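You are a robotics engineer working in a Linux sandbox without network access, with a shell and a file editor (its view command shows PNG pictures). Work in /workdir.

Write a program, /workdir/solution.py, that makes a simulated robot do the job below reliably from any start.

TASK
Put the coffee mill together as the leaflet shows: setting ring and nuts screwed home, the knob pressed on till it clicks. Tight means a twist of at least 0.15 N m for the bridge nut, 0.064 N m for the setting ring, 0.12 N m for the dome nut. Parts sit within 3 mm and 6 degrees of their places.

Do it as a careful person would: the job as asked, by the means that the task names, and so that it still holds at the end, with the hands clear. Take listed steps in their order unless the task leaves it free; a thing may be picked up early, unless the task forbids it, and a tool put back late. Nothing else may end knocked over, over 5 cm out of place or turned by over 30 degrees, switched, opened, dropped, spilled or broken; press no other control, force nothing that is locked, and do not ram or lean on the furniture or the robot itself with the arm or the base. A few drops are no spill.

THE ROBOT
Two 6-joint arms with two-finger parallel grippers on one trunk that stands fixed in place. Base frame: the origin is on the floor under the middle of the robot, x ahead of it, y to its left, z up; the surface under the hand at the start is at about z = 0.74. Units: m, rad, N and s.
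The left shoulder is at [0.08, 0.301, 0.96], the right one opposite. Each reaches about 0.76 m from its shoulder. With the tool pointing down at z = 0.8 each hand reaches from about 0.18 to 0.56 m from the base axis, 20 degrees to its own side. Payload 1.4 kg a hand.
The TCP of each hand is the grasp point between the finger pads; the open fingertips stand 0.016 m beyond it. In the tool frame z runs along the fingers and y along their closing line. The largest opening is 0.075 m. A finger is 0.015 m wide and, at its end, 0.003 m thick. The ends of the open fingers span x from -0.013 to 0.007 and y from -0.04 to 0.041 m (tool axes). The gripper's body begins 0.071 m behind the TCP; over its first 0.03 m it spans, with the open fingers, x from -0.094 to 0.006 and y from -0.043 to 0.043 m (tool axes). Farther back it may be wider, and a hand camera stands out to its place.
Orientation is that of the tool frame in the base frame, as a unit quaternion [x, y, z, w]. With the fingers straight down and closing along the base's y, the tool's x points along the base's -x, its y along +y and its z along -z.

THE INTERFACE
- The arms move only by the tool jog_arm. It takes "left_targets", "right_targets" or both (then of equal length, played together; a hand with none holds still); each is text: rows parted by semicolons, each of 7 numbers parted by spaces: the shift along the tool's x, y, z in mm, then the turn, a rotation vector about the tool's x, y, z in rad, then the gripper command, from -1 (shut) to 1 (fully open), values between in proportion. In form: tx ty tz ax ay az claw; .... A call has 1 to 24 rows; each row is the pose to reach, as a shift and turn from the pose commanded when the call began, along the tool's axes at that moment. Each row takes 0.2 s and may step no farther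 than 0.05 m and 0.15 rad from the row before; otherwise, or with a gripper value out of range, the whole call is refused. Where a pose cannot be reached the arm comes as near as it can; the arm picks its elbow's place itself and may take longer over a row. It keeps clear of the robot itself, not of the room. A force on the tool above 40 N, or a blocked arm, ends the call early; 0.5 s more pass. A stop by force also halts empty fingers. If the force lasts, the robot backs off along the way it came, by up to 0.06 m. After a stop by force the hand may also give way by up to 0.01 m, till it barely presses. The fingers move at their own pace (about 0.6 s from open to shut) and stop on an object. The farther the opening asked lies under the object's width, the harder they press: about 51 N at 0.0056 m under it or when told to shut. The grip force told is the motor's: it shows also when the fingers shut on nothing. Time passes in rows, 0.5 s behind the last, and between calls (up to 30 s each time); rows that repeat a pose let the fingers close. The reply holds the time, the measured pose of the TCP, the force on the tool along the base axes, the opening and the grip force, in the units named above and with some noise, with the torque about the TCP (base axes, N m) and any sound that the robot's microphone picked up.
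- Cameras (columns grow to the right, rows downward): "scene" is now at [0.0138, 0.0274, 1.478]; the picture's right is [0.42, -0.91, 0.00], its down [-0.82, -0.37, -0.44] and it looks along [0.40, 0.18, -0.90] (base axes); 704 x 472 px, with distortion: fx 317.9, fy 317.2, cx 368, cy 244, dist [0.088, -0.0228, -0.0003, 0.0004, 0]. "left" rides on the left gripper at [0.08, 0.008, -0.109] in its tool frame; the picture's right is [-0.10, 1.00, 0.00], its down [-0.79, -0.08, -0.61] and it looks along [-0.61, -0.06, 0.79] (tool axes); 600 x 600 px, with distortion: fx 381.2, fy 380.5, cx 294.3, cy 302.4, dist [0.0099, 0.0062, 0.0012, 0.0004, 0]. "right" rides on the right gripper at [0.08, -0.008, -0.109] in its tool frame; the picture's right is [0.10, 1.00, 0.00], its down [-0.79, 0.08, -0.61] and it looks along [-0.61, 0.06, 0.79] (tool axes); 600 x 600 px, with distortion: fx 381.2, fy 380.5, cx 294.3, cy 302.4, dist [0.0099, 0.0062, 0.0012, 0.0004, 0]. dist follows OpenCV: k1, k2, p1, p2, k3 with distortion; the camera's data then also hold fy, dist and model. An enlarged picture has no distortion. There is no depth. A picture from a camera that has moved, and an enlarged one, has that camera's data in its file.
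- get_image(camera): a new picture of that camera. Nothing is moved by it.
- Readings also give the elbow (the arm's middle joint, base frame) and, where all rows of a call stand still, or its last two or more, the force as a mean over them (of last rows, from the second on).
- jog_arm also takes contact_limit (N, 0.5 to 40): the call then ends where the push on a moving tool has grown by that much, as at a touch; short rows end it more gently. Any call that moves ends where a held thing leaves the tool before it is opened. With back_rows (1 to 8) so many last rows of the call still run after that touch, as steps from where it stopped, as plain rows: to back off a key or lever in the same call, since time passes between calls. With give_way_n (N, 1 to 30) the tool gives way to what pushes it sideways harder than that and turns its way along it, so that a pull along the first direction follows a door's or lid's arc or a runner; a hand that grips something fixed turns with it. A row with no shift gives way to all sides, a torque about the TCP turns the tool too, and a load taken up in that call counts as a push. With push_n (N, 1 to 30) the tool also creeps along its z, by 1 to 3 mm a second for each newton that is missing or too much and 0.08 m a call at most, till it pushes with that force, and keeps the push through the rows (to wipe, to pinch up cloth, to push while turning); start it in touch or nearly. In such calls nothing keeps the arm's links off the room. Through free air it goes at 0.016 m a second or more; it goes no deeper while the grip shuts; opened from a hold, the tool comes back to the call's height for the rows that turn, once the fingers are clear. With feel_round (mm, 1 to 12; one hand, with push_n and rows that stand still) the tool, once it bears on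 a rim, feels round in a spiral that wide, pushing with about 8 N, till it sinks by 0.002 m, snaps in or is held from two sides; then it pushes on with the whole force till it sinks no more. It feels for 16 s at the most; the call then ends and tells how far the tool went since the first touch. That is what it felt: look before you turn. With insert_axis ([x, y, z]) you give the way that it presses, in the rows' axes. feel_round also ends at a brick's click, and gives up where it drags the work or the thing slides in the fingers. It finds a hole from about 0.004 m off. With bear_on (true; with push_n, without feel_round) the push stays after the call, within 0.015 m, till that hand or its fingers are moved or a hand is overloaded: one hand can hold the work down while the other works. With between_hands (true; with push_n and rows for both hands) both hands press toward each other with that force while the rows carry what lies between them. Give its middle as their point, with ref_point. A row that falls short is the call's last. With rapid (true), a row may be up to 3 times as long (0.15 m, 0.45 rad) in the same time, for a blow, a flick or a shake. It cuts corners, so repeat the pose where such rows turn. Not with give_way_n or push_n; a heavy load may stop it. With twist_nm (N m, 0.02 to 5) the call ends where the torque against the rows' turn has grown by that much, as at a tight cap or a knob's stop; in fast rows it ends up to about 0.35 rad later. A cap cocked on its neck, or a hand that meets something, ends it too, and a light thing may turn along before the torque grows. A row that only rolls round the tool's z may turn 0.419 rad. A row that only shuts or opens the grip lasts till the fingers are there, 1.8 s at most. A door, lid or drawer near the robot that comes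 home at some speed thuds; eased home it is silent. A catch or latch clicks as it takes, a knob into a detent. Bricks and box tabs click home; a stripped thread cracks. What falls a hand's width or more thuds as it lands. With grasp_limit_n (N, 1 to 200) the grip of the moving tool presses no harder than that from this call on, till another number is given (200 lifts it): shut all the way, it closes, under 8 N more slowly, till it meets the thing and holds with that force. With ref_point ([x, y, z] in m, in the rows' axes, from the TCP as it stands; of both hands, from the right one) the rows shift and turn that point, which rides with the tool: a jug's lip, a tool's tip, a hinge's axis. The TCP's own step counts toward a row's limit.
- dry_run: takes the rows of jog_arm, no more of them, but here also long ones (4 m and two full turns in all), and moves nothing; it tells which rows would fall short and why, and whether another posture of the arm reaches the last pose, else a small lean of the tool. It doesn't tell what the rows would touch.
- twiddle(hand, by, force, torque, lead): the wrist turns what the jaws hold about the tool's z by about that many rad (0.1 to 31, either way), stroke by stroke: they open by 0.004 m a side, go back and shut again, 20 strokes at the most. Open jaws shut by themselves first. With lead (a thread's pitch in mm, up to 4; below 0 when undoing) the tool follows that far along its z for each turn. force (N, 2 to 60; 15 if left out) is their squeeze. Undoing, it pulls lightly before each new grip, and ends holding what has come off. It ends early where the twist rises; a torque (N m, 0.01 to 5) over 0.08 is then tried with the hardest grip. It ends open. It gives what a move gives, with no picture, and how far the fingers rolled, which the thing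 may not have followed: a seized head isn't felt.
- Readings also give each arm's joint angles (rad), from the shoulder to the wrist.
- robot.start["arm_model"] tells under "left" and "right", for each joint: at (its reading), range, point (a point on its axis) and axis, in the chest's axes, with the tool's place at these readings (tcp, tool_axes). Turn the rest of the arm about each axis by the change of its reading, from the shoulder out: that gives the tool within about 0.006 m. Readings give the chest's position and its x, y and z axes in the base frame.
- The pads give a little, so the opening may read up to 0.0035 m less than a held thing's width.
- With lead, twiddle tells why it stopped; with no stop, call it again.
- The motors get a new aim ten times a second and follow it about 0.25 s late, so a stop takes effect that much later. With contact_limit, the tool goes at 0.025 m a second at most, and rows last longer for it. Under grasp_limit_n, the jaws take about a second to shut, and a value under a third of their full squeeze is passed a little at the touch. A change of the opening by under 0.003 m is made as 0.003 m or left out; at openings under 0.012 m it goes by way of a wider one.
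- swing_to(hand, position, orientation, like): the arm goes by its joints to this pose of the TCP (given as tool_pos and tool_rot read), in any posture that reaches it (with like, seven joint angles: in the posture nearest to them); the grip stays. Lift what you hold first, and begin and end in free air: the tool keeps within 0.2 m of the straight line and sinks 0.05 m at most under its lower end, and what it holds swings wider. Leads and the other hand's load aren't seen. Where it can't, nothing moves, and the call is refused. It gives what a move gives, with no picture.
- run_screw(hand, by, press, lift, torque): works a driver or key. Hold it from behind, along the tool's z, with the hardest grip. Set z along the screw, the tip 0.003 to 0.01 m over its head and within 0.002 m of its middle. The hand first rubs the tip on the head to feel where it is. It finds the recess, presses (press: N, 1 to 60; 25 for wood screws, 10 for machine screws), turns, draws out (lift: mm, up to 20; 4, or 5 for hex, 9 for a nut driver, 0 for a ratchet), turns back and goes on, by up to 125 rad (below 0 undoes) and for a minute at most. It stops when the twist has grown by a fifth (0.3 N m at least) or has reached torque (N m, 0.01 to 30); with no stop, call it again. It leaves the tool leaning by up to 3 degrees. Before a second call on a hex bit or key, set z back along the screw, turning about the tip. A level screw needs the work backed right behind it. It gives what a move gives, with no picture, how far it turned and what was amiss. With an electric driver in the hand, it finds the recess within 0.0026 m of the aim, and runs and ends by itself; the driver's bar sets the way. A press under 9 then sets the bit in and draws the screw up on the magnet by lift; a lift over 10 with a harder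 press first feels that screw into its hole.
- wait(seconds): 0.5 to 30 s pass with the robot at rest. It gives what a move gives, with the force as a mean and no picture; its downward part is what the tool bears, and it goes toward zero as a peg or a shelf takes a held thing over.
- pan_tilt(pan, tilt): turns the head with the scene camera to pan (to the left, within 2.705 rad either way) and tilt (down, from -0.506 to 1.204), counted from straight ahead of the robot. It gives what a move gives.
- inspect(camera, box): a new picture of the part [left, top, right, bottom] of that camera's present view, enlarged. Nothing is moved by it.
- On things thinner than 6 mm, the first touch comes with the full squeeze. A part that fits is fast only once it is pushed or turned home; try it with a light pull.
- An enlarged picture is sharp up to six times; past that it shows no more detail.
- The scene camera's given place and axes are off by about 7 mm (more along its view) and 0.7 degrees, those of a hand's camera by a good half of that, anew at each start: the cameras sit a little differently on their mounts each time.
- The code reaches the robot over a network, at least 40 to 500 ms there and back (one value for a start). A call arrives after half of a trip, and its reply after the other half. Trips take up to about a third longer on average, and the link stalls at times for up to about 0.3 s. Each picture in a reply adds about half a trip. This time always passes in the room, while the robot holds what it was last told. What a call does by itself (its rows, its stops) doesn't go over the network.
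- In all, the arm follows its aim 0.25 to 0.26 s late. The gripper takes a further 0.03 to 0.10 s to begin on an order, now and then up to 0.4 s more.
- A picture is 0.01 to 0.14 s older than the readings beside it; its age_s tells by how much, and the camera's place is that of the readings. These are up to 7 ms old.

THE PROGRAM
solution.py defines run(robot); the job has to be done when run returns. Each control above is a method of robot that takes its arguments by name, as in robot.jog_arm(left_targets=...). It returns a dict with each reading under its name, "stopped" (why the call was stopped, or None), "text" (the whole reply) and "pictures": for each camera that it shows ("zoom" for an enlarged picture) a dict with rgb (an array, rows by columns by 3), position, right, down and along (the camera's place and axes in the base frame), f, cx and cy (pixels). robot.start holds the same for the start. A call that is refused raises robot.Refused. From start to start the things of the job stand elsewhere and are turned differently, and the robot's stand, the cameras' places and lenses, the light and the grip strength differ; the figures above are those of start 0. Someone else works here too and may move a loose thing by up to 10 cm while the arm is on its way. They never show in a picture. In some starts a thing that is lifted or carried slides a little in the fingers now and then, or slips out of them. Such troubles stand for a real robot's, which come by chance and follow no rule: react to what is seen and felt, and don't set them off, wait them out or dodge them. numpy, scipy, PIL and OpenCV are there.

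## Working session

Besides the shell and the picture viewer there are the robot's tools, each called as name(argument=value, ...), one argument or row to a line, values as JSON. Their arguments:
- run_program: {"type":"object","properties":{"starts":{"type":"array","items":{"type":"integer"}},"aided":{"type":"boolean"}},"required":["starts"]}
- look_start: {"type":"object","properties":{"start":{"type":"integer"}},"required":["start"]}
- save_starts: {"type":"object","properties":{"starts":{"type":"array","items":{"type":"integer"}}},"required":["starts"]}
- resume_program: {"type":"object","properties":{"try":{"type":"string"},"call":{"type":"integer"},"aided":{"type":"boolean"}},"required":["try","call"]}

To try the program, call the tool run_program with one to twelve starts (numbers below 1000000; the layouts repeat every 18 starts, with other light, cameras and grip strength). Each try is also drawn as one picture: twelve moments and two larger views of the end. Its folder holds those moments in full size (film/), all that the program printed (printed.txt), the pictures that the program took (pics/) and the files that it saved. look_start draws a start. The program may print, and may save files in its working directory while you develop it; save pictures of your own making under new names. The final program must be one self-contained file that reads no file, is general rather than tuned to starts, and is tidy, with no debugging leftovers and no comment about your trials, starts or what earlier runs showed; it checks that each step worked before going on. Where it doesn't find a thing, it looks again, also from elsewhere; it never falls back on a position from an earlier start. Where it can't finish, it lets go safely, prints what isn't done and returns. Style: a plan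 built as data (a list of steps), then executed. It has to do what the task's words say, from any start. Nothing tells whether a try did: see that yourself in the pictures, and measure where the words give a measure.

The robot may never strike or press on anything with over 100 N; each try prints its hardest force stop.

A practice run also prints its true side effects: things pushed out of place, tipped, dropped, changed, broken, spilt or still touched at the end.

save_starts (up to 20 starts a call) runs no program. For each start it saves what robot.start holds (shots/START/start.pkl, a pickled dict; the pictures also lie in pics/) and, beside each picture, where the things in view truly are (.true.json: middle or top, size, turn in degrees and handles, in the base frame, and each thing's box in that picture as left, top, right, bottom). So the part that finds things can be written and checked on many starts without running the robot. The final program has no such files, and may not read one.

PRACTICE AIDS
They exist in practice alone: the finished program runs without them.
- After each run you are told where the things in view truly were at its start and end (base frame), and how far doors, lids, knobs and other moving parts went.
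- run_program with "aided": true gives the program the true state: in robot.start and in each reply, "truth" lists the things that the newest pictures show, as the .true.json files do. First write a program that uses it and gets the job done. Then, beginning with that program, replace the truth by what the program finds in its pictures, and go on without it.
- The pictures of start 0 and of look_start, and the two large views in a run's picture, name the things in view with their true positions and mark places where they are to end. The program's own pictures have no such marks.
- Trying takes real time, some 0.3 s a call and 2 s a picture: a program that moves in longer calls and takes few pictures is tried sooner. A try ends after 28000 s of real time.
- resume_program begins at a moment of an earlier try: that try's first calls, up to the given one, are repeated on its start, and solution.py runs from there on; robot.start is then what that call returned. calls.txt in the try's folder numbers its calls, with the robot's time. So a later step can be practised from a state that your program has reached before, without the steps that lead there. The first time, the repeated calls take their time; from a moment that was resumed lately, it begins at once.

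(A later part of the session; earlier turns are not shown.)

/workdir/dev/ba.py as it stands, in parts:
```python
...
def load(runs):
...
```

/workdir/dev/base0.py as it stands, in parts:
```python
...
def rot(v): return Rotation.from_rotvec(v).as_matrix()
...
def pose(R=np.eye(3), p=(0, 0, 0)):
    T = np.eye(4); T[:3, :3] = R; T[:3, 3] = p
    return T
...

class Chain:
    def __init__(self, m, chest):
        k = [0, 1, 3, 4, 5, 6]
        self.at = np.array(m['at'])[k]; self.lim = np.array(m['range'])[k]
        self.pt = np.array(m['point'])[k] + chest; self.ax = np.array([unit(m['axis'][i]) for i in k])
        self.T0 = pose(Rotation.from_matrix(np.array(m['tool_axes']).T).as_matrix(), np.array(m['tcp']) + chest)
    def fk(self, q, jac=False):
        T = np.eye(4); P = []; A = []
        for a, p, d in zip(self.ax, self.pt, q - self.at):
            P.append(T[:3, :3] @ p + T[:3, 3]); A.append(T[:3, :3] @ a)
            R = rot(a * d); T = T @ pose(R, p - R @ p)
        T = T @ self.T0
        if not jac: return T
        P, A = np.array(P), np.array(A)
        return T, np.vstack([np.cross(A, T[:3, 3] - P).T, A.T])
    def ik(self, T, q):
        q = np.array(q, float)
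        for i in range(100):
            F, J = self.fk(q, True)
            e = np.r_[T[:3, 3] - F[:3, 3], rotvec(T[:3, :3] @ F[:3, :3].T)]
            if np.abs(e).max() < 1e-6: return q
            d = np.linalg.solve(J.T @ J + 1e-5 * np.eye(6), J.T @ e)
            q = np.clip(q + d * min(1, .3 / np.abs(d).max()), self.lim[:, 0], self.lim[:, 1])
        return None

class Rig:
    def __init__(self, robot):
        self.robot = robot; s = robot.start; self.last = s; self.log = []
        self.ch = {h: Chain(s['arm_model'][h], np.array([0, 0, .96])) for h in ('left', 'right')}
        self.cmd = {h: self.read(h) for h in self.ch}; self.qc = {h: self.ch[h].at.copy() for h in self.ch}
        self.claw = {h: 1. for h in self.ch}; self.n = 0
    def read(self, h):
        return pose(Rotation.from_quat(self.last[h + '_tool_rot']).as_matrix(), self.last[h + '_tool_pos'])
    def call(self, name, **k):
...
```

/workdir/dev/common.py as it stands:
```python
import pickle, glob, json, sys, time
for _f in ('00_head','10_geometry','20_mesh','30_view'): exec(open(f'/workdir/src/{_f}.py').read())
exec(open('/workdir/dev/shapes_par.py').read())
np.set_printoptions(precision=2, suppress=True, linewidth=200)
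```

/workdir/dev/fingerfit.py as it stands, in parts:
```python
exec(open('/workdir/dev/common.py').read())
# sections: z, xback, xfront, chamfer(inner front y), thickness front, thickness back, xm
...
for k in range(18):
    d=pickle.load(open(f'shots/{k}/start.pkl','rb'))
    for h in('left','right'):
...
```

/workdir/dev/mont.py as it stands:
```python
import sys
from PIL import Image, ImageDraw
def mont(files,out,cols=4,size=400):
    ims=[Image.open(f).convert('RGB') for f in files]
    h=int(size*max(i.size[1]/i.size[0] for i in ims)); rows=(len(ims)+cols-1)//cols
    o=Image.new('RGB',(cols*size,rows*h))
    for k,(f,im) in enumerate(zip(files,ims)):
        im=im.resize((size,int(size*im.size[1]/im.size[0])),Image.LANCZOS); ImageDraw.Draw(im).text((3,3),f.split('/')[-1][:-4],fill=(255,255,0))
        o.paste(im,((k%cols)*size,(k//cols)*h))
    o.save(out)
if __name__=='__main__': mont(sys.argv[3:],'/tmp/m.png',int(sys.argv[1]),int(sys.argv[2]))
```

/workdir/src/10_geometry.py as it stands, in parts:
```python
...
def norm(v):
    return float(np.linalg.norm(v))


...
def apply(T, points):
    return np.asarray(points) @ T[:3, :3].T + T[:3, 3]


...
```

View /tmp/m1.png

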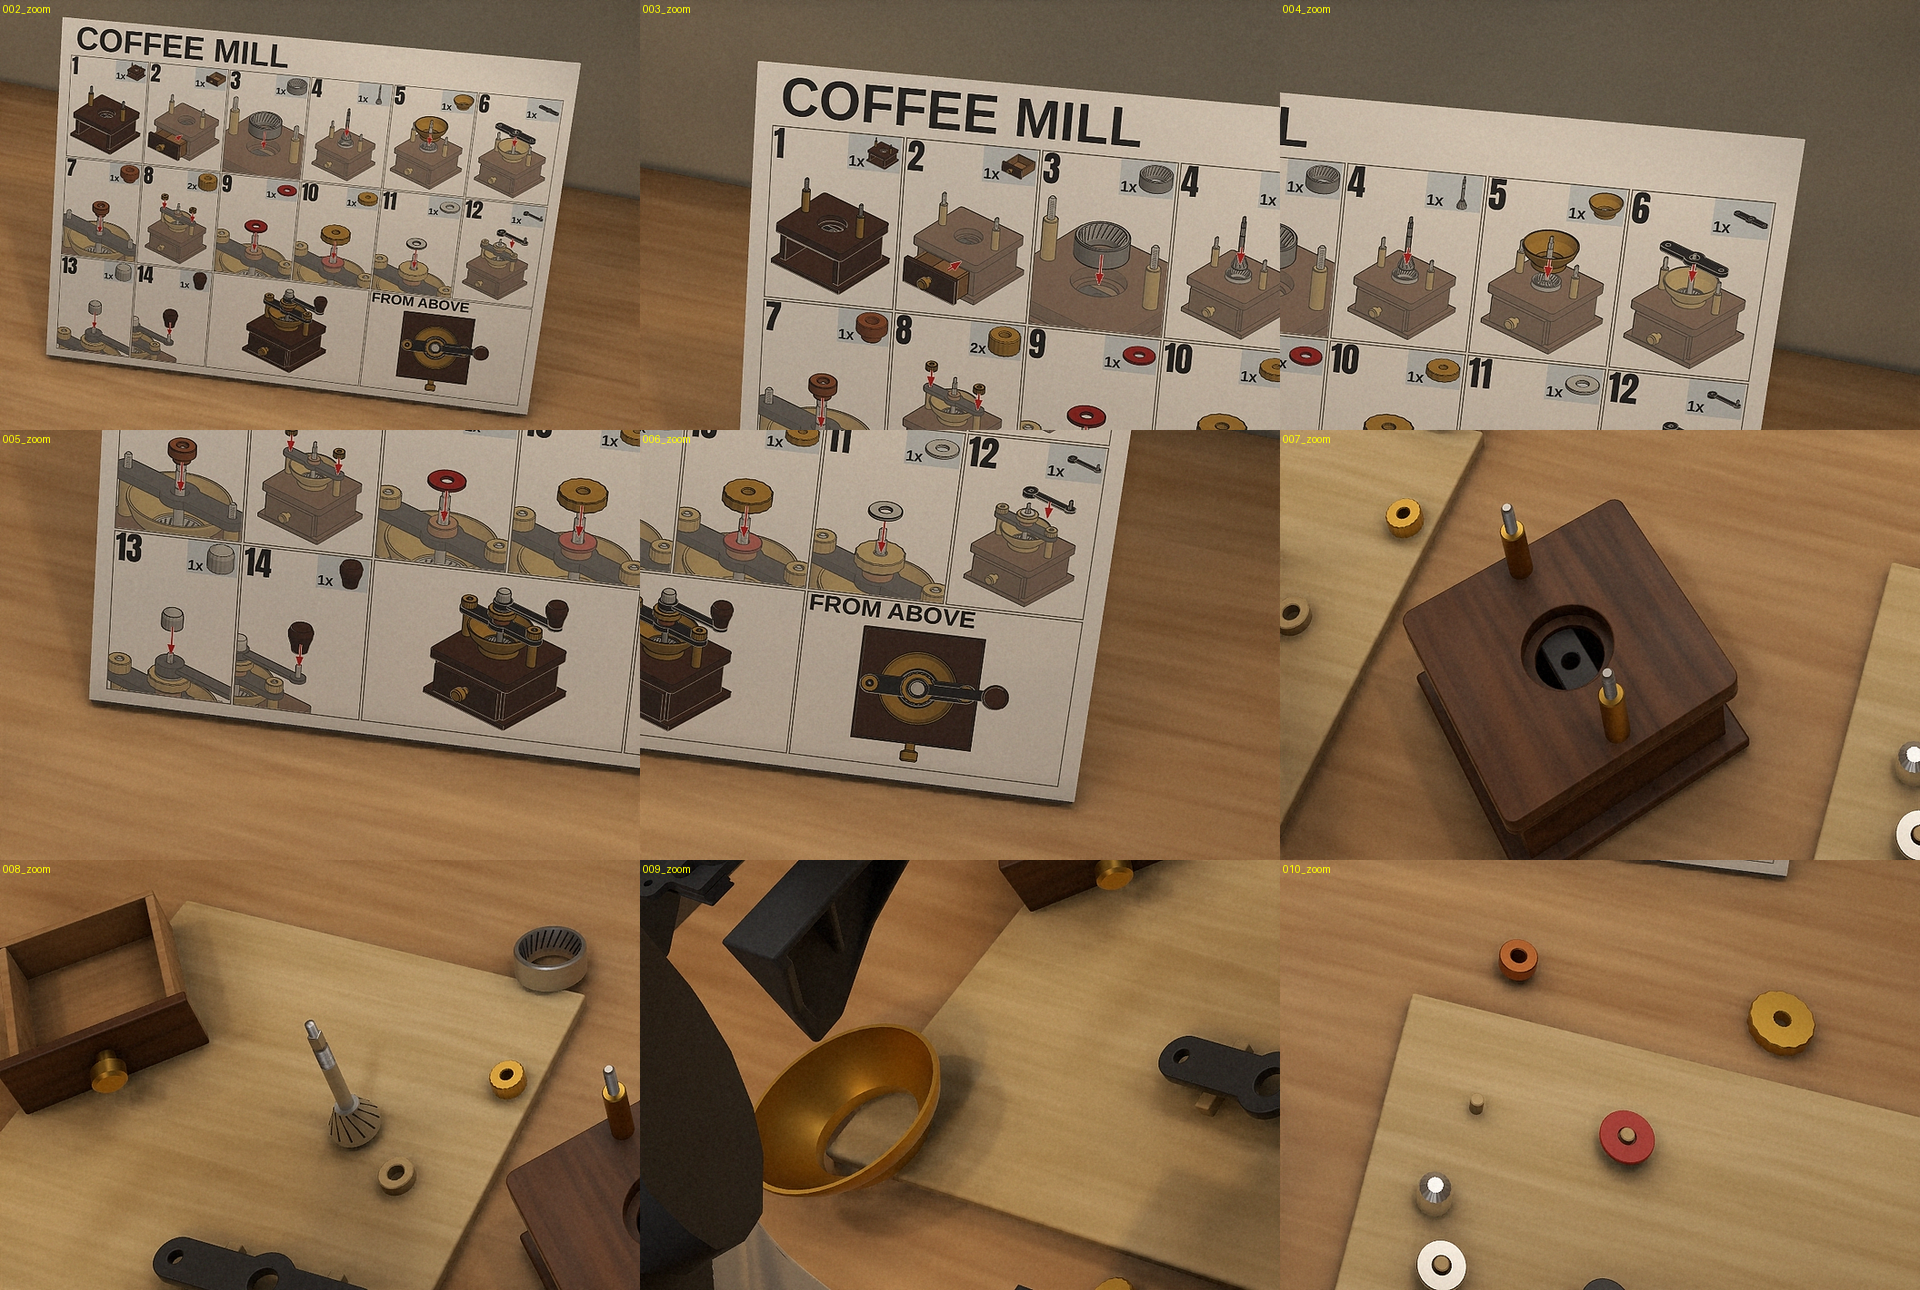

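View /tmp/m2.png

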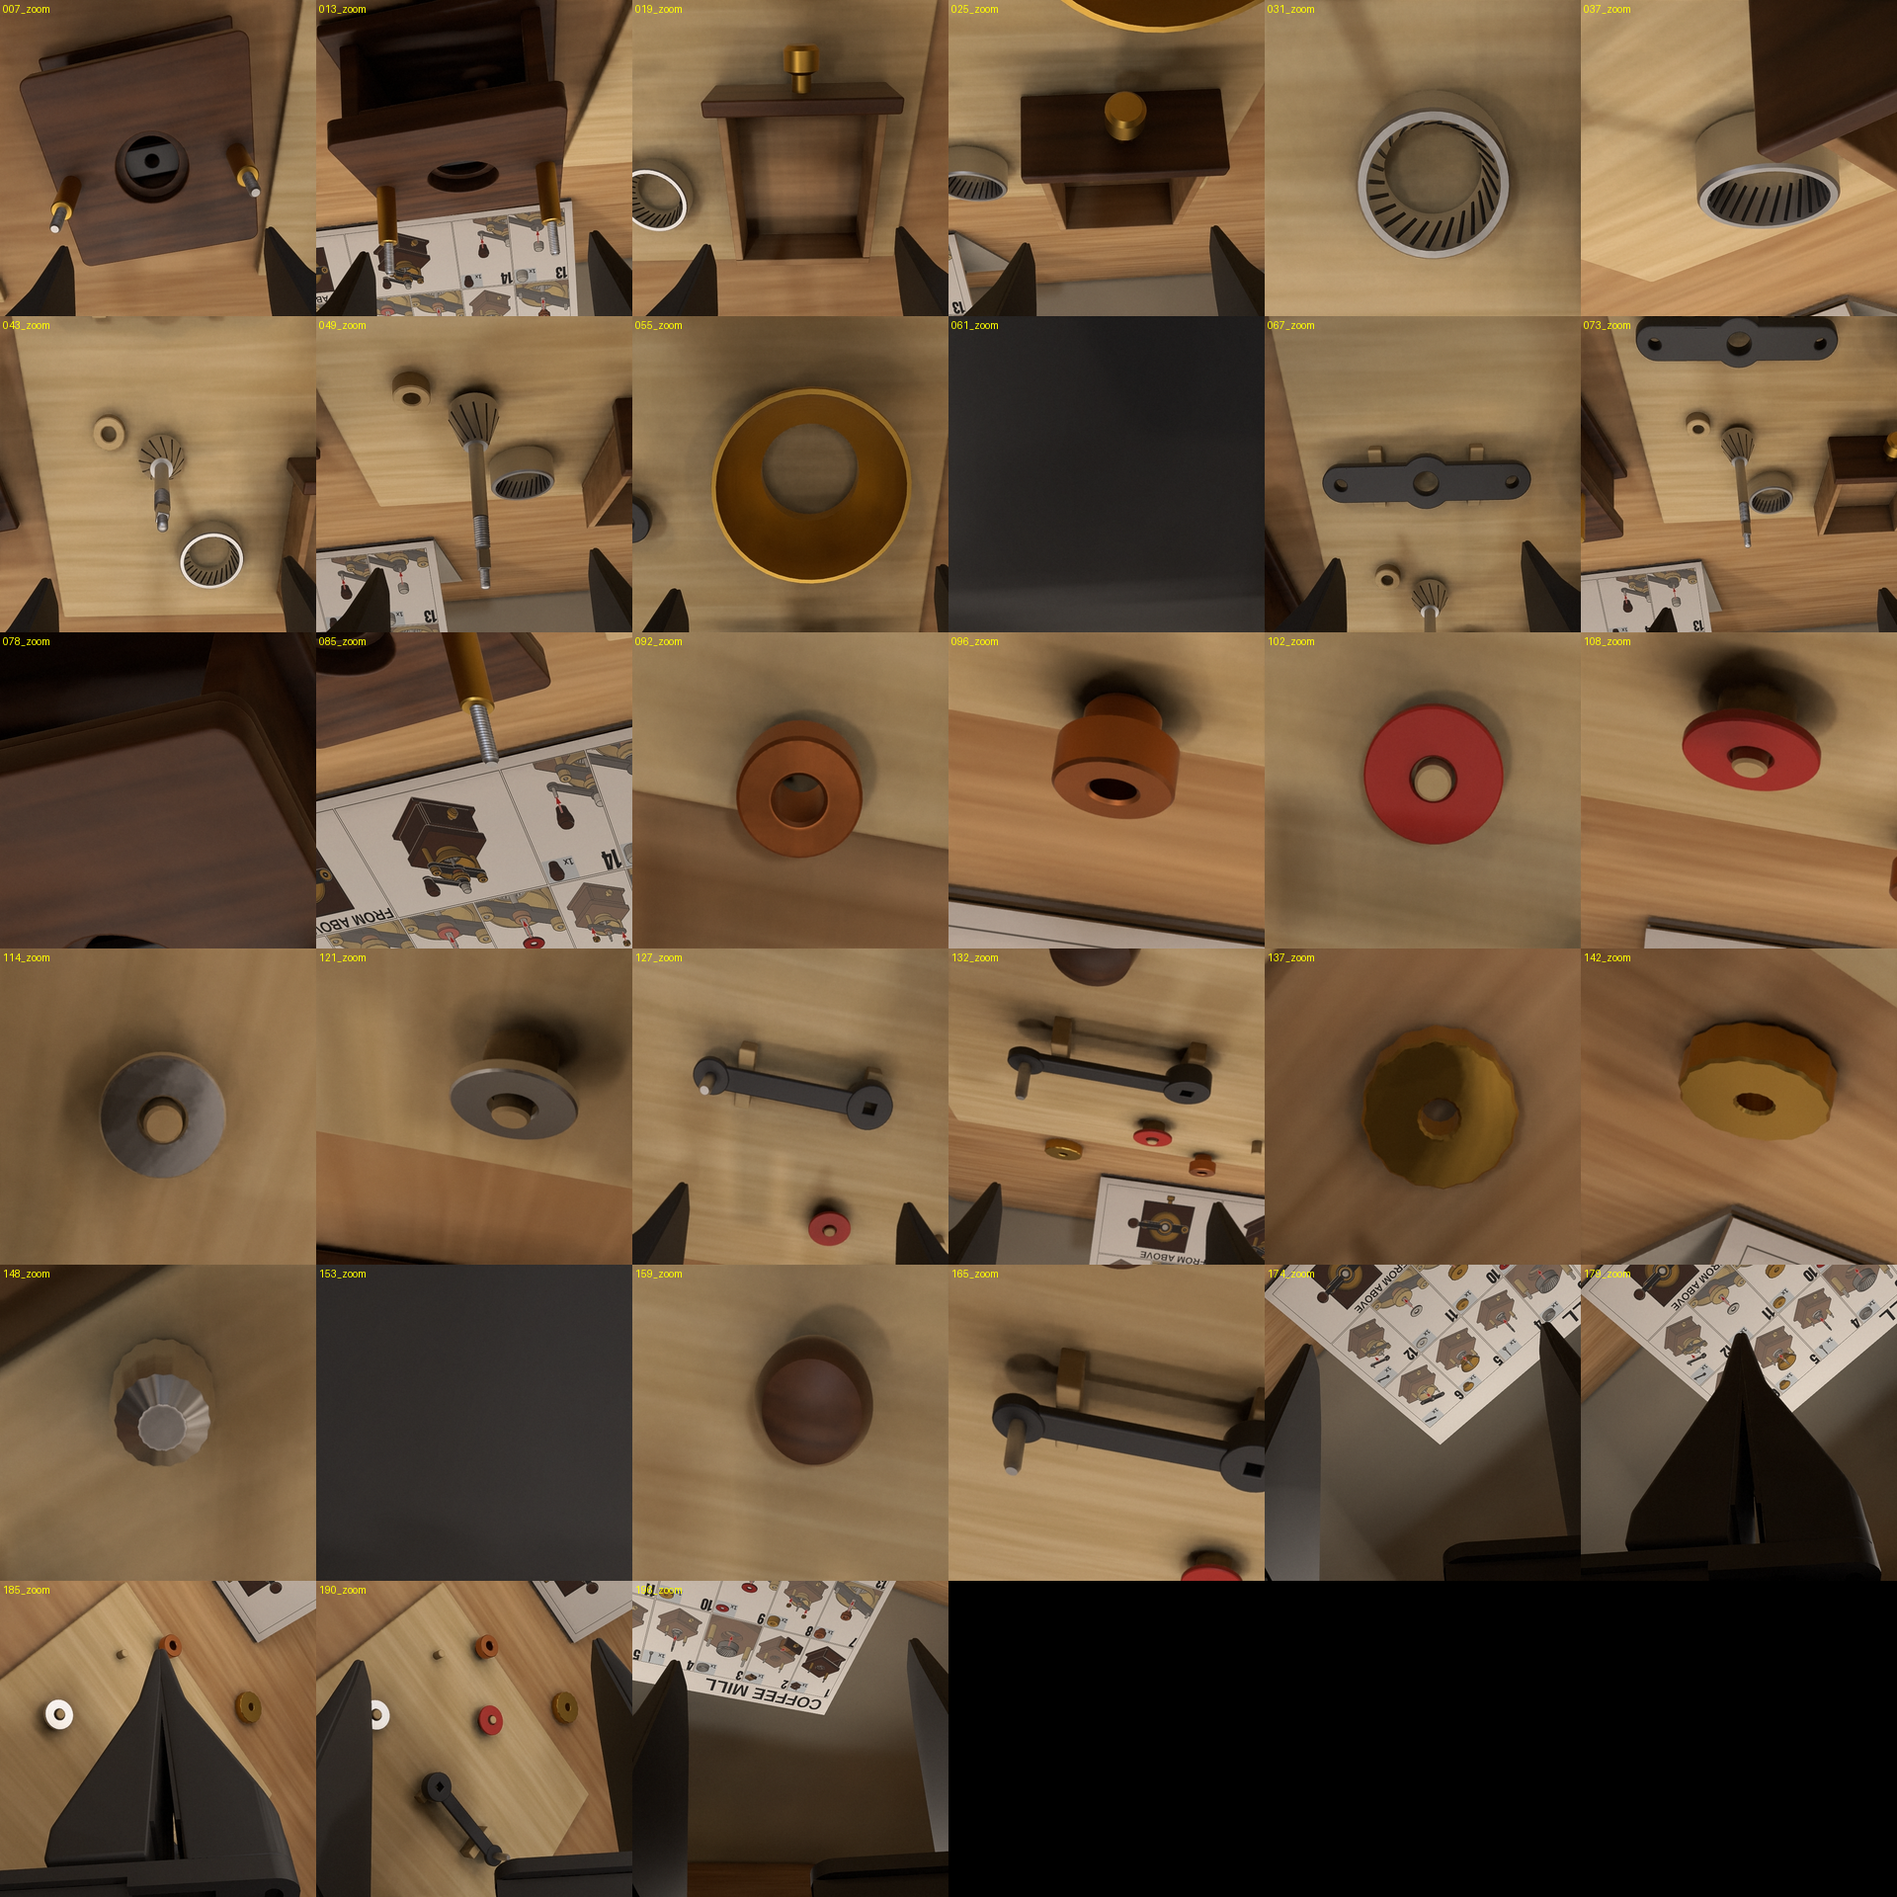

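```bash
cd /workdir && cat > /tmp/k.py <<'E'
exec(open('/workdir/dev/common.py').read())
np.set_printoptions(precision=4)
_s=open('dev/base0.py').read(); exec(_s[_s.index('class Chain'):_s.index('class Rig')])
for k in (0,7):
  d=pickle.load(open(f'shots/{k}/start.pkl','rb'))
  for h in('left','right'):
    ch=Chain(d['arm_model'][h],np.array([0,0,.96])); T=np.eye(4)
    print(h,ch.lim.T)
    for a,p,dq in zip(ch.ax,ch.pt,-ch.at):
        print(apply(T,p),T[:3,:3]@a); R=rot(a*dq); T=T@pose(R,p-R@p)
    print(T@ch.T0)
print(d.keys()); print(d['arm_model']['left']); print(d['text'][:1500])
E
python3 /tmp/k.py; cat runs/009_start3/calls.txt | head -20; python3 dev/mont.py 6 320 shots/*/pics/000_scene.png
```

```text
left [[-2.5831 -1.5359  0.0349 -1.5359  0.0349 -2.0595]
 [ 3.0194  2.0595  3.0543  1.5359  3.1067  2.0595]]
[0.06   0.3    0.9191] [ 0.  0. -1.]
[0.08 0.3  0.96] [-0.  1.  0.]
[0.08  0.3   1.224] [-0.  1. -0.]
[0.02  0.3   1.469] [-0.  1. -0.]
[-0.0196  0.3     1.543 ] [-1.     -0.     -0.0001]
[0.0199 0.2647 1.543 ] [ 0.0001  1.     -0.    ]
[[ 1.      0.     -0.      0.0639]
 [-0.      0.     -1.      0.1337]
 [-0.      1.      0.      1.5431]
 [ 0.      0.      0.      1.    ]]
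right [[-2.5831 -1.5359  0.0349 -1.5359  0.0349 -2.0595]
 [ 3.0194  2.0595  3.0543  1.5359  3.1067  2.0595]]
[ 0.06   -0.3     0.9191] [0. 0. 1.]
[ 0.08 -0.3   0.96] [0. 1. 0.]
[ 0.08  -0.3    1.224] [0. 1. 0.]
[ 0.0201 -0.3     1.469 ] [0. 1. 0.]
[-0.0195 -0.3     1.5429] [ 1.     -0.      0.0001]
[ 0.02   -0.2646  1.5429] [ 0.0001  1.     -0.    ]
[[ 1.     -0.      0.      0.064 ]
 [-0.     -0.0001  1.     -0.1337]
 [-0.     -1.     -0.0001  1.543 ]
 [ 0.      0.      0.      1.    ]]
left [[-2.5831 -1.5359  0.0349 -1.5359  0.0349 -2.0595]
 [ 3.0194  2.0595  3.0543  1.5359  3.1067  2.0595]]
[0.06   0.3    0.9191] [ 0.  0. -1.]
[0.08   0.2999 0.96  ] [0. 1. 0.]
[0.08  0.3   1.224] [0. 1. 0.]
[0.0199 0.3    1.469 ] [0. 1. 0.]
[-0.0196  0.3     1.543 ] [-1.  0.  0.]
[0.0199 0.2647 1.543 ] [ 0.0001  1.     -0.0001]
[[ 1.     -0.     -0.      0.0639]
 [-0.      0.0001 -1.      0.1337]
 [ 0.      1.      0.0001  1.543 ]
 [ 0.      0.      0.      1.    ]]
right [[-2.5831 -1.5359  0.0349 -1.5359  0.0349 -2.0595]
 [ 3.0194  2.0595  3.0543  1.5359  3.1067  2.0595]]
[ 0.06   -0.3     0.9191] [0. 0. 1.]
[ 0.08 -0.3   0.96] [-0.0001  1.      0.    ]
[ 0.08  -0.3    1.224] [-0.0001  1.      0.    ]
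[ 0.02  -0.3    1.469] [-0.0001  1.     -0.    ]
[-0.0196 -0.3     1.5431] [ 1.      0.0001 -0.0001]
[ 0.0199 -0.2647  1.5431] [-0.0001  1.     -0.    ]
[[ 1.     -0.0002 -0.      0.0639]
 [ 0.     -0.      1.     -0.1337]
 [-0.0002 -1.     -0.      1.5431]
 [ 0.      0.      0.      1.    ]]
dict_keys(['stopped', 'text', 't', 'left_tool_pos', 'left_tool_rot', 'left_force', 'left_ft_torque', 'left_width', 'left_grasp_force', 'left_joint angles', 'left_elbow', 'right_tool_pos', 'right_tool_rot', 'right_force', 'right_ft_torque', 'right_width', 'right_grasp_force', 'right_joint angles', 'right_elbow', 'chest position', 'chest axes', 'head pan, tilt', 'pictures', 'arm_model'])
{'at': [-0.36547, 0.1124, 0.0, 1.66278, 1.36118, 1.58703, -0.36076], 'range': [[-2.58309, 3.01942], [-1.53589, 2.05949], [0.0, 0.0], [0.03491, 3.05433], [-1.53589, 1.53589], [0.03491, 3.10669], [-2.05949, 2.05949]], 'point': [[0.06, 0.3, -0.0409], [0.0787, 0.3071, 0.0], [0.0787, 0.3071, 0.0], [0.1063, 0.3177, 0.2623], [0.3418, 0.4078, 0.2714], [0.379, 0.4221, 0.1976], [0.3421, 0.4086, 0.1621]], 'axis': [[0.0, 0.0, -1.0], [-0.3574, 0.934, 0.0], [0.0, 0.0, 0.0], [-0.3574, 0.934, 0.0], [-0.3574, 0.934, 0.0], [0.934, 0.3574, 0.0052], [0.0009, -0.0171, 0.9999]], 'slides': [False, False, False, False, False, False, False], 'tcp': [0.298, 0.4106, 0.0311], 'tool_axes': [[-1.0, -0.0047, 0.0009], [-0.0047, 0.9998, 0.0171], [-0.0009, 0.0171, -0.9999]]}
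t: 0.0
left_tool_pos: [0.2981, 0.4104, 0.9911]
left_tool_rot: [-0.003, 1.0, 0.009, 0.0]
left_force: [0.7, 0.2, 1.2]
left_ft_torque: [0.03, -0.01, 0.02]
left_width: 0.075
left_grasp_force: 0.0
left_joint angles: [-0.365, 0.112, 0.0, 1.663, 1.361, 1.587, -0.361]
left_elbow: [0.1059, 0.318, 1.2221]
right_tool_pos: [0.3171, -0.2338, 0.9926]
right_tool_rot: [-0.002, 1.0, 0.006, 0.002]
right_force: [-1.5, 0.2, -0.4]
right_ft_torque: [0.04, 0.0, -0.02]
right_width: 0.075
right_grasp_force: 0.1
right_joint angles: [0.211, 0.133, 0.0, 1.634, 1.37, 1.56, 0.206]
right_elbow: [0.114, -0.288, 1.2218]
chest position: [-0.0001, 0.0, 0.9599]
chest axes: [[1.0, 0.0, 0.0], [0.0, 1.0, 0.0], [0.0, 0.0, 1.0]]
head pan, tilt: [0.173, 1.091]
1 4.0 s jog_arm
2 5.3 s jog_arm
3 6.8 s jog_arm
4 6.9 s get_image
5 7.2 s inspect
6 7.5 s get_image
7 7.8 s inspect
8 9.2 s jog_arm
9 10.7 s jog_arm
10 10.8 s get_image
11 11.1 s inspect
12 11.4 s get_image
13 11.7 s inspect
14 14.9 s jog_arm
15 16.4 s jog_arm
16 16.6 s get_image
17 16.8 s inspect
18 18.2 s jog_arm
19 19.7 s jog_arm
20 19.9 s get_image
```

View /tmp/m.png

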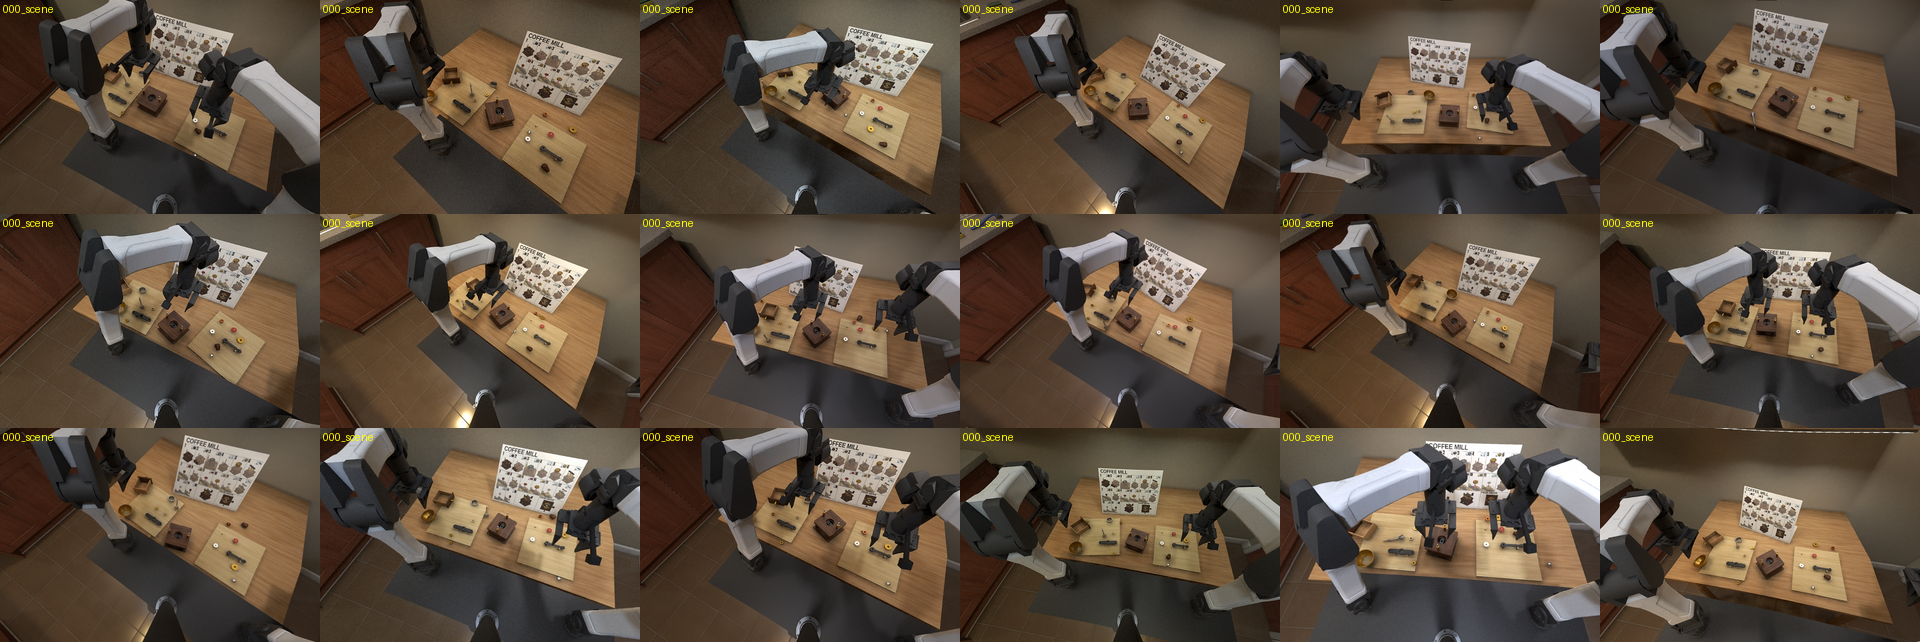

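```bash
cd /workdir && cat > src/35_kinematics.py <<'E'
# ---------------------------------------------------------------- the arm's geometry

SIDES = {'left': -1.0, 'right': 1.0}
UPPER_ARM, FOREARM, WRIST = 0.264, np.array([-0.06, 0.245]), 0.074
TCP = np.array([0.044, 0.0, 0.1663])
LIMITS = np.array([(-1.9, 1.9), (-0.7, 2.05), (0.45, 2.8), (-1.535, 1.535), (-1.535, 1.535), (-2.059, 2.059)])


def foot(hand):
    return np.array([0.06, -0.3 * SIDES[hand], 0.96])


def about(axis, angles):
    """Rotations about x, y or z (0, 1, 2) by each of the angles."""
    i, j = (axis + 1) % 3, (axis + 2) % 3
    R = np.zeros(np.shape(angles) + (3, 3))
    R[..., axis, axis] = 1
    R[..., i, i] = R[..., j, j] = np.cos(angles)
    R[..., j, i] = np.sin(angles)
    R[..., i, j] = -R[..., j, i]
    return R


def skeleton(hand, q):
    """The tool's pose, and a point on each joint's axis with the axis itself."""
    links = ((0, 0, 0), (0.02, 0, 0), (0, 0, UPPER_ARM), (FOREARM[0], 0, FOREARM[1]), (0, 0, WRIST), (0, 0, 0))
    R, p, points, axes = np.eye(3), foot(hand), [], []
    for link, axis, value in zip(links, (2, 1, 1, 1, 0, 2), q):
        p = p + R @ link
        R = R @ about(axis, value)
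        points.append(p)
        axes.append(R[:, axis])
    return pose(R, p + R @ TCP), np.array(points), np.array(axes)


def forward(hand, q):
    return skeleton(hand, q)[0]


def jacobian(hand, q):
    T, points, axes = skeleton(hand, q)
    return np.vstack([np.cross(axes, T[:3, 3] - points).T, axes.T])


def inverse(hand, T):
    """Joint angles, elbow up, for one tool pose or many. Out of reach the arm is stretched past its limit."""
    R = T[..., :3, :3]
    wrist = T[..., :3, 3] - R @ TCP - foot(hand)
    yaw = np.arctan2(wrist[..., 1], wrist[..., 0])
    R = about(2, -yaw) @ R
    pitch = np.arctan2(R[..., 0, 2], R[..., 2, 2]) % (2 * np.pi)
    out = np.hypot(wrist[..., 0], wrist[..., 1]) - 0.02 - WRIST * np.sin(pitch)
    up = wrist[..., 2] - WRIST * np.cos(pitch)
    fore = norm(FOREARM)
    bend = np.arccos(np.clip((out ** 2 + up ** 2 - UPPER_ARM ** 2 - fore ** 2) / (2 * UPPER_ARM * fore), -1, 1))
    shoulder = np.arctan2(out, up) - np.arctan2(fore * np.sin(bend), UPPER_ARM + fore * np.cos(bend))
    elbow = bend - np.arctan2(*FOREARM)
    return np.stack([yaw, shoulder, elbow, pitch - shoulder - elbow, -np.arcsin(np.clip(R[..., 1, 2], -1, 1)),
                     np.arctan2(R[..., 1, 0], R[..., 1, 1])], -1)


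def leeway(q):
    """How far the joints are from their limits."""
    return np.minimum(q - LIMITS[:, 0], LIMITS[:, 1] - q).min(-1)


def joint_angles(hand, reply):
    """The joints' readings, counted alike for both arms."""
    yaw, shoulder, _, elbow, pitch, sway, roll = reply[hand + '_joint angles']
    side = SIDES[hand]
    return np.array([side * yaw, shoulder, elbow, pitch, side * (sway - np.pi / 2), side * roll])


def weight_torques(hand, q):
    """What the links' weight does to each joint (N m)."""
    T, points, axes = skeleton(hand, q)
    centres = np.array([points[0], points[1:3].mean(0), points[2:4].mean(0), points[4], points[5],
                        apply(T, (-0.035, 0, -0.09))])
    weights = -9.81 * np.array([0, 1.47, 0.98, 0.47, 0.4, 0.8])[:, None] * UP
    return np.array([axes[j] @ np.cross(centres[j:] - points[j], weights[j:]).sum(0) for j in range(6)])
E
cat > dev/common.py <<'E'
import pickle, glob, json, sys, time
for _f in ('00_head','10_geometry','20_mesh','30_view','35_kinematics'): exec(open(f'/workdir/src/{_f}.py').read())
exec(open('/workdir/dev/shapes_par.py').read())
np.set_printoptions(precision=2, suppress=True, linewidth=200)
E
cat > /tmp/k.py <<'E'
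exec(open('/workdir/dev/common.py').read())
def tool(L,h): return pose(Rotation.from_quat(L[h+'_tool_rot']).as_matrix(),L[h+'_tool_pos'])
E=[];X=[];Y=[];G=[]
for run in ('009_start3','006_start3','006_start21','006_start39'):
  d=pickle.load(open(f'runs/{run}/log.pkl','rb'))
  for e in d['log']:
    if e['name']!='jog_arm': continue
    for h in('left','right'):
        if h+'_targets' not in e['args']: continue
        r=e['reply'];q=joint_angles(h,r);T=tool(r,h);F=forward(h,q); E.append(np.r_[gap(F,T),inverse(h,F)-q])
        q=inverse(h,pose(F[:3,:3],T[:3,3])); c=inverse(h,e['cmd'][h])
        if np.abs(c-q).max()<.05: X.append(c-q); Y.append(jacobian(h,q).T@np.r_[r[h+'_force'],r[h+'_ft_torque']]); G.append(weight_torques(h,q))
E=np.array(E)*1e3;print(E.mean(0),E.std(0))
X=np.array(X);Y=np.array(Y);G=np.array(G)
for j in range(6):
    A=np.c_[X[:,j],np.ones(len(X)),G[:,j]]; x=np.linalg.lstsq(A,Y[:,j],rcond=None)[0]; print(j,x,(Y[:,j]-A@x).std().round(3),np.percentile(X[:,j]*1e3,[5,25,50,75,95]))
# vertical reach
for z in (.75,.8,.85,.9,.95,1.0):
  for tilt in (-.6,-.3,0,.3,.6,.9):
    r=np.arange(.1,.8,.005); T=np.array([pose(rot([0,-tilt,0])@np.diag([-1.,1,-1]),[.06+x,.3,z]) for x in r]); ok=leeway(inverse('left',T))>.06
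    print(f'{r[ok].min():.2f}-{r[ok].max():.2f}' if ok.any() else '   none  ',end=' ')
  print(z)
E
python3 /tmp/k.py
```

```text
[-0.04  0.   -0.02 -0.04  0.21 -0.21 -0.   -0.    0.   -0.   -0.    0.  ] [0.25 0.24 0.23 1.06 1.17 1.17 0.   0.   0.   0.   0.   0.  ]
0 [-37.65  -0.02   0.  ] 0.28 [-5.38 -2.02  0.82  3.58  6.82]
1 [16.15 -0.3   0.05] 0.519 [-17.11 -10.58  -1.74  10.09  16.2 ]
2 [-76.35  -1.7    0.32] 1.157 [-17.35  -9.4   -0.32   6.43  13.13]
3 [11.11  0.05  0.5 ] 1.008 [-10.51  -4.62  -0.32   3.91  10.06]
4 [1.54 0.   0.17] 0.141 [-11.    -4.41   0.21   5.98   9.83]
5 [-6.34 -0.   -0.8 ] 0.115 [-11.89  -7.03  -2.15   4.87  10.81]
0.10-0.33 0.10-0.42 0.14-0.49 0.21-0.56 0.29-0.63 0.35-0.69 0.75
0.10-0.31 0.10-0.40 0.12-0.48 0.19-0.55 0.27-0.63 0.35-0.69 0.8
0.10-0.27 0.10-0.38 0.10-0.47 0.15-0.54 0.24-0.62 0.33-0.69 0.85
0.10-0.21 0.10-0.33 0.10-0.45 0.15-0.53 0.21-0.60 0.29-0.68 0.9
   none   0.10-0.25 0.10-0.40 0.15-0.50 0.22-0.58 0.28-0.66 0.95
   none      none   0.13-0.33 0.14-0.48 0.21-0.56 0.28-0.64 1.0
```

```bash
cd /workdir
python3 - <<'E'
import cv2,numpy as np
def g(f,box=None,gm=.55):
    im=cv2.imread(f); 
    if box: im=im[box[1]:box[3],box[0]:box[2]]
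    return (255*(cv2.resize(im,(480,480),interpolation=cv2.INTER_CUBIC)/255)**gm).astype(np.uint8)
p='runs/008_start3/pics/'
ims=[g(p+'007_zoom.png',(190,210,390,410)),g(p+'013_zoom.png',(0,0,600,600),.4),g(p+'049_zoom.png',(180,120,420,360)),g(p+'049_zoom.png',(220,350,420,550)),g(p+'037_zoom.png',(180,160,520,500)),g(p+'055_zoom.png',(130,110,550,530)),g('runs/004_start1/pics/009_zoom.png',(100,150,360,410)),g('runs/004_start1/pics/003_zoom.png',(430,150,640,360),1)]
cv2.imwrite('/tmp/m.png',np.vstack([np.hstack(ims[:4]),np.hstack(ims[4:])]))
E
python3 dev/mont.py 6 320 runs/008_start26/pics/*_zoom.png >/dev/null 2>&1 & sleep 0; wait; cp /tmp/m.png /tmp/m2.png; python3 - <<'E'
import cv2,numpy as np
def g(f,box=None,gm=.55):
    im=cv2.imread(f); 
    if box: im=im[box[1]:box[3],box[0]:box[2]]
    return (255*(cv2.resize(im,(480,480),interpolation=cv2.INTER_CUBIC)/255)**gm).astype(np.uint8)
p='/workdir/runs/008_start3/pics/'
ims=[g(p+'007_zoom.png',(190,210,390,410)),g(p+'013_zoom.png',(0,0,600,600),.4),g(p+'049_zoom.png',(180,120,420,360)),g(p+'049_zoom.png',(220,350,420,550)),g(p+'037_zoom.png',(180,160,520,500)),g(p+'055_zoom.png',(130,110,550,530)),g('/workdir/runs/004_start1/pics/009_zoom.png',(100,150,360,410)),g('/workdir/runs/004_start1/pics/003_zoom.png',(430,150,640,360),1)]
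cv2.imwrite('/tmp/m.png',np.vstack([np.hstack(ims[:4]),np.hstack(ims[4:])]))
E
```

```text
(no output)
```

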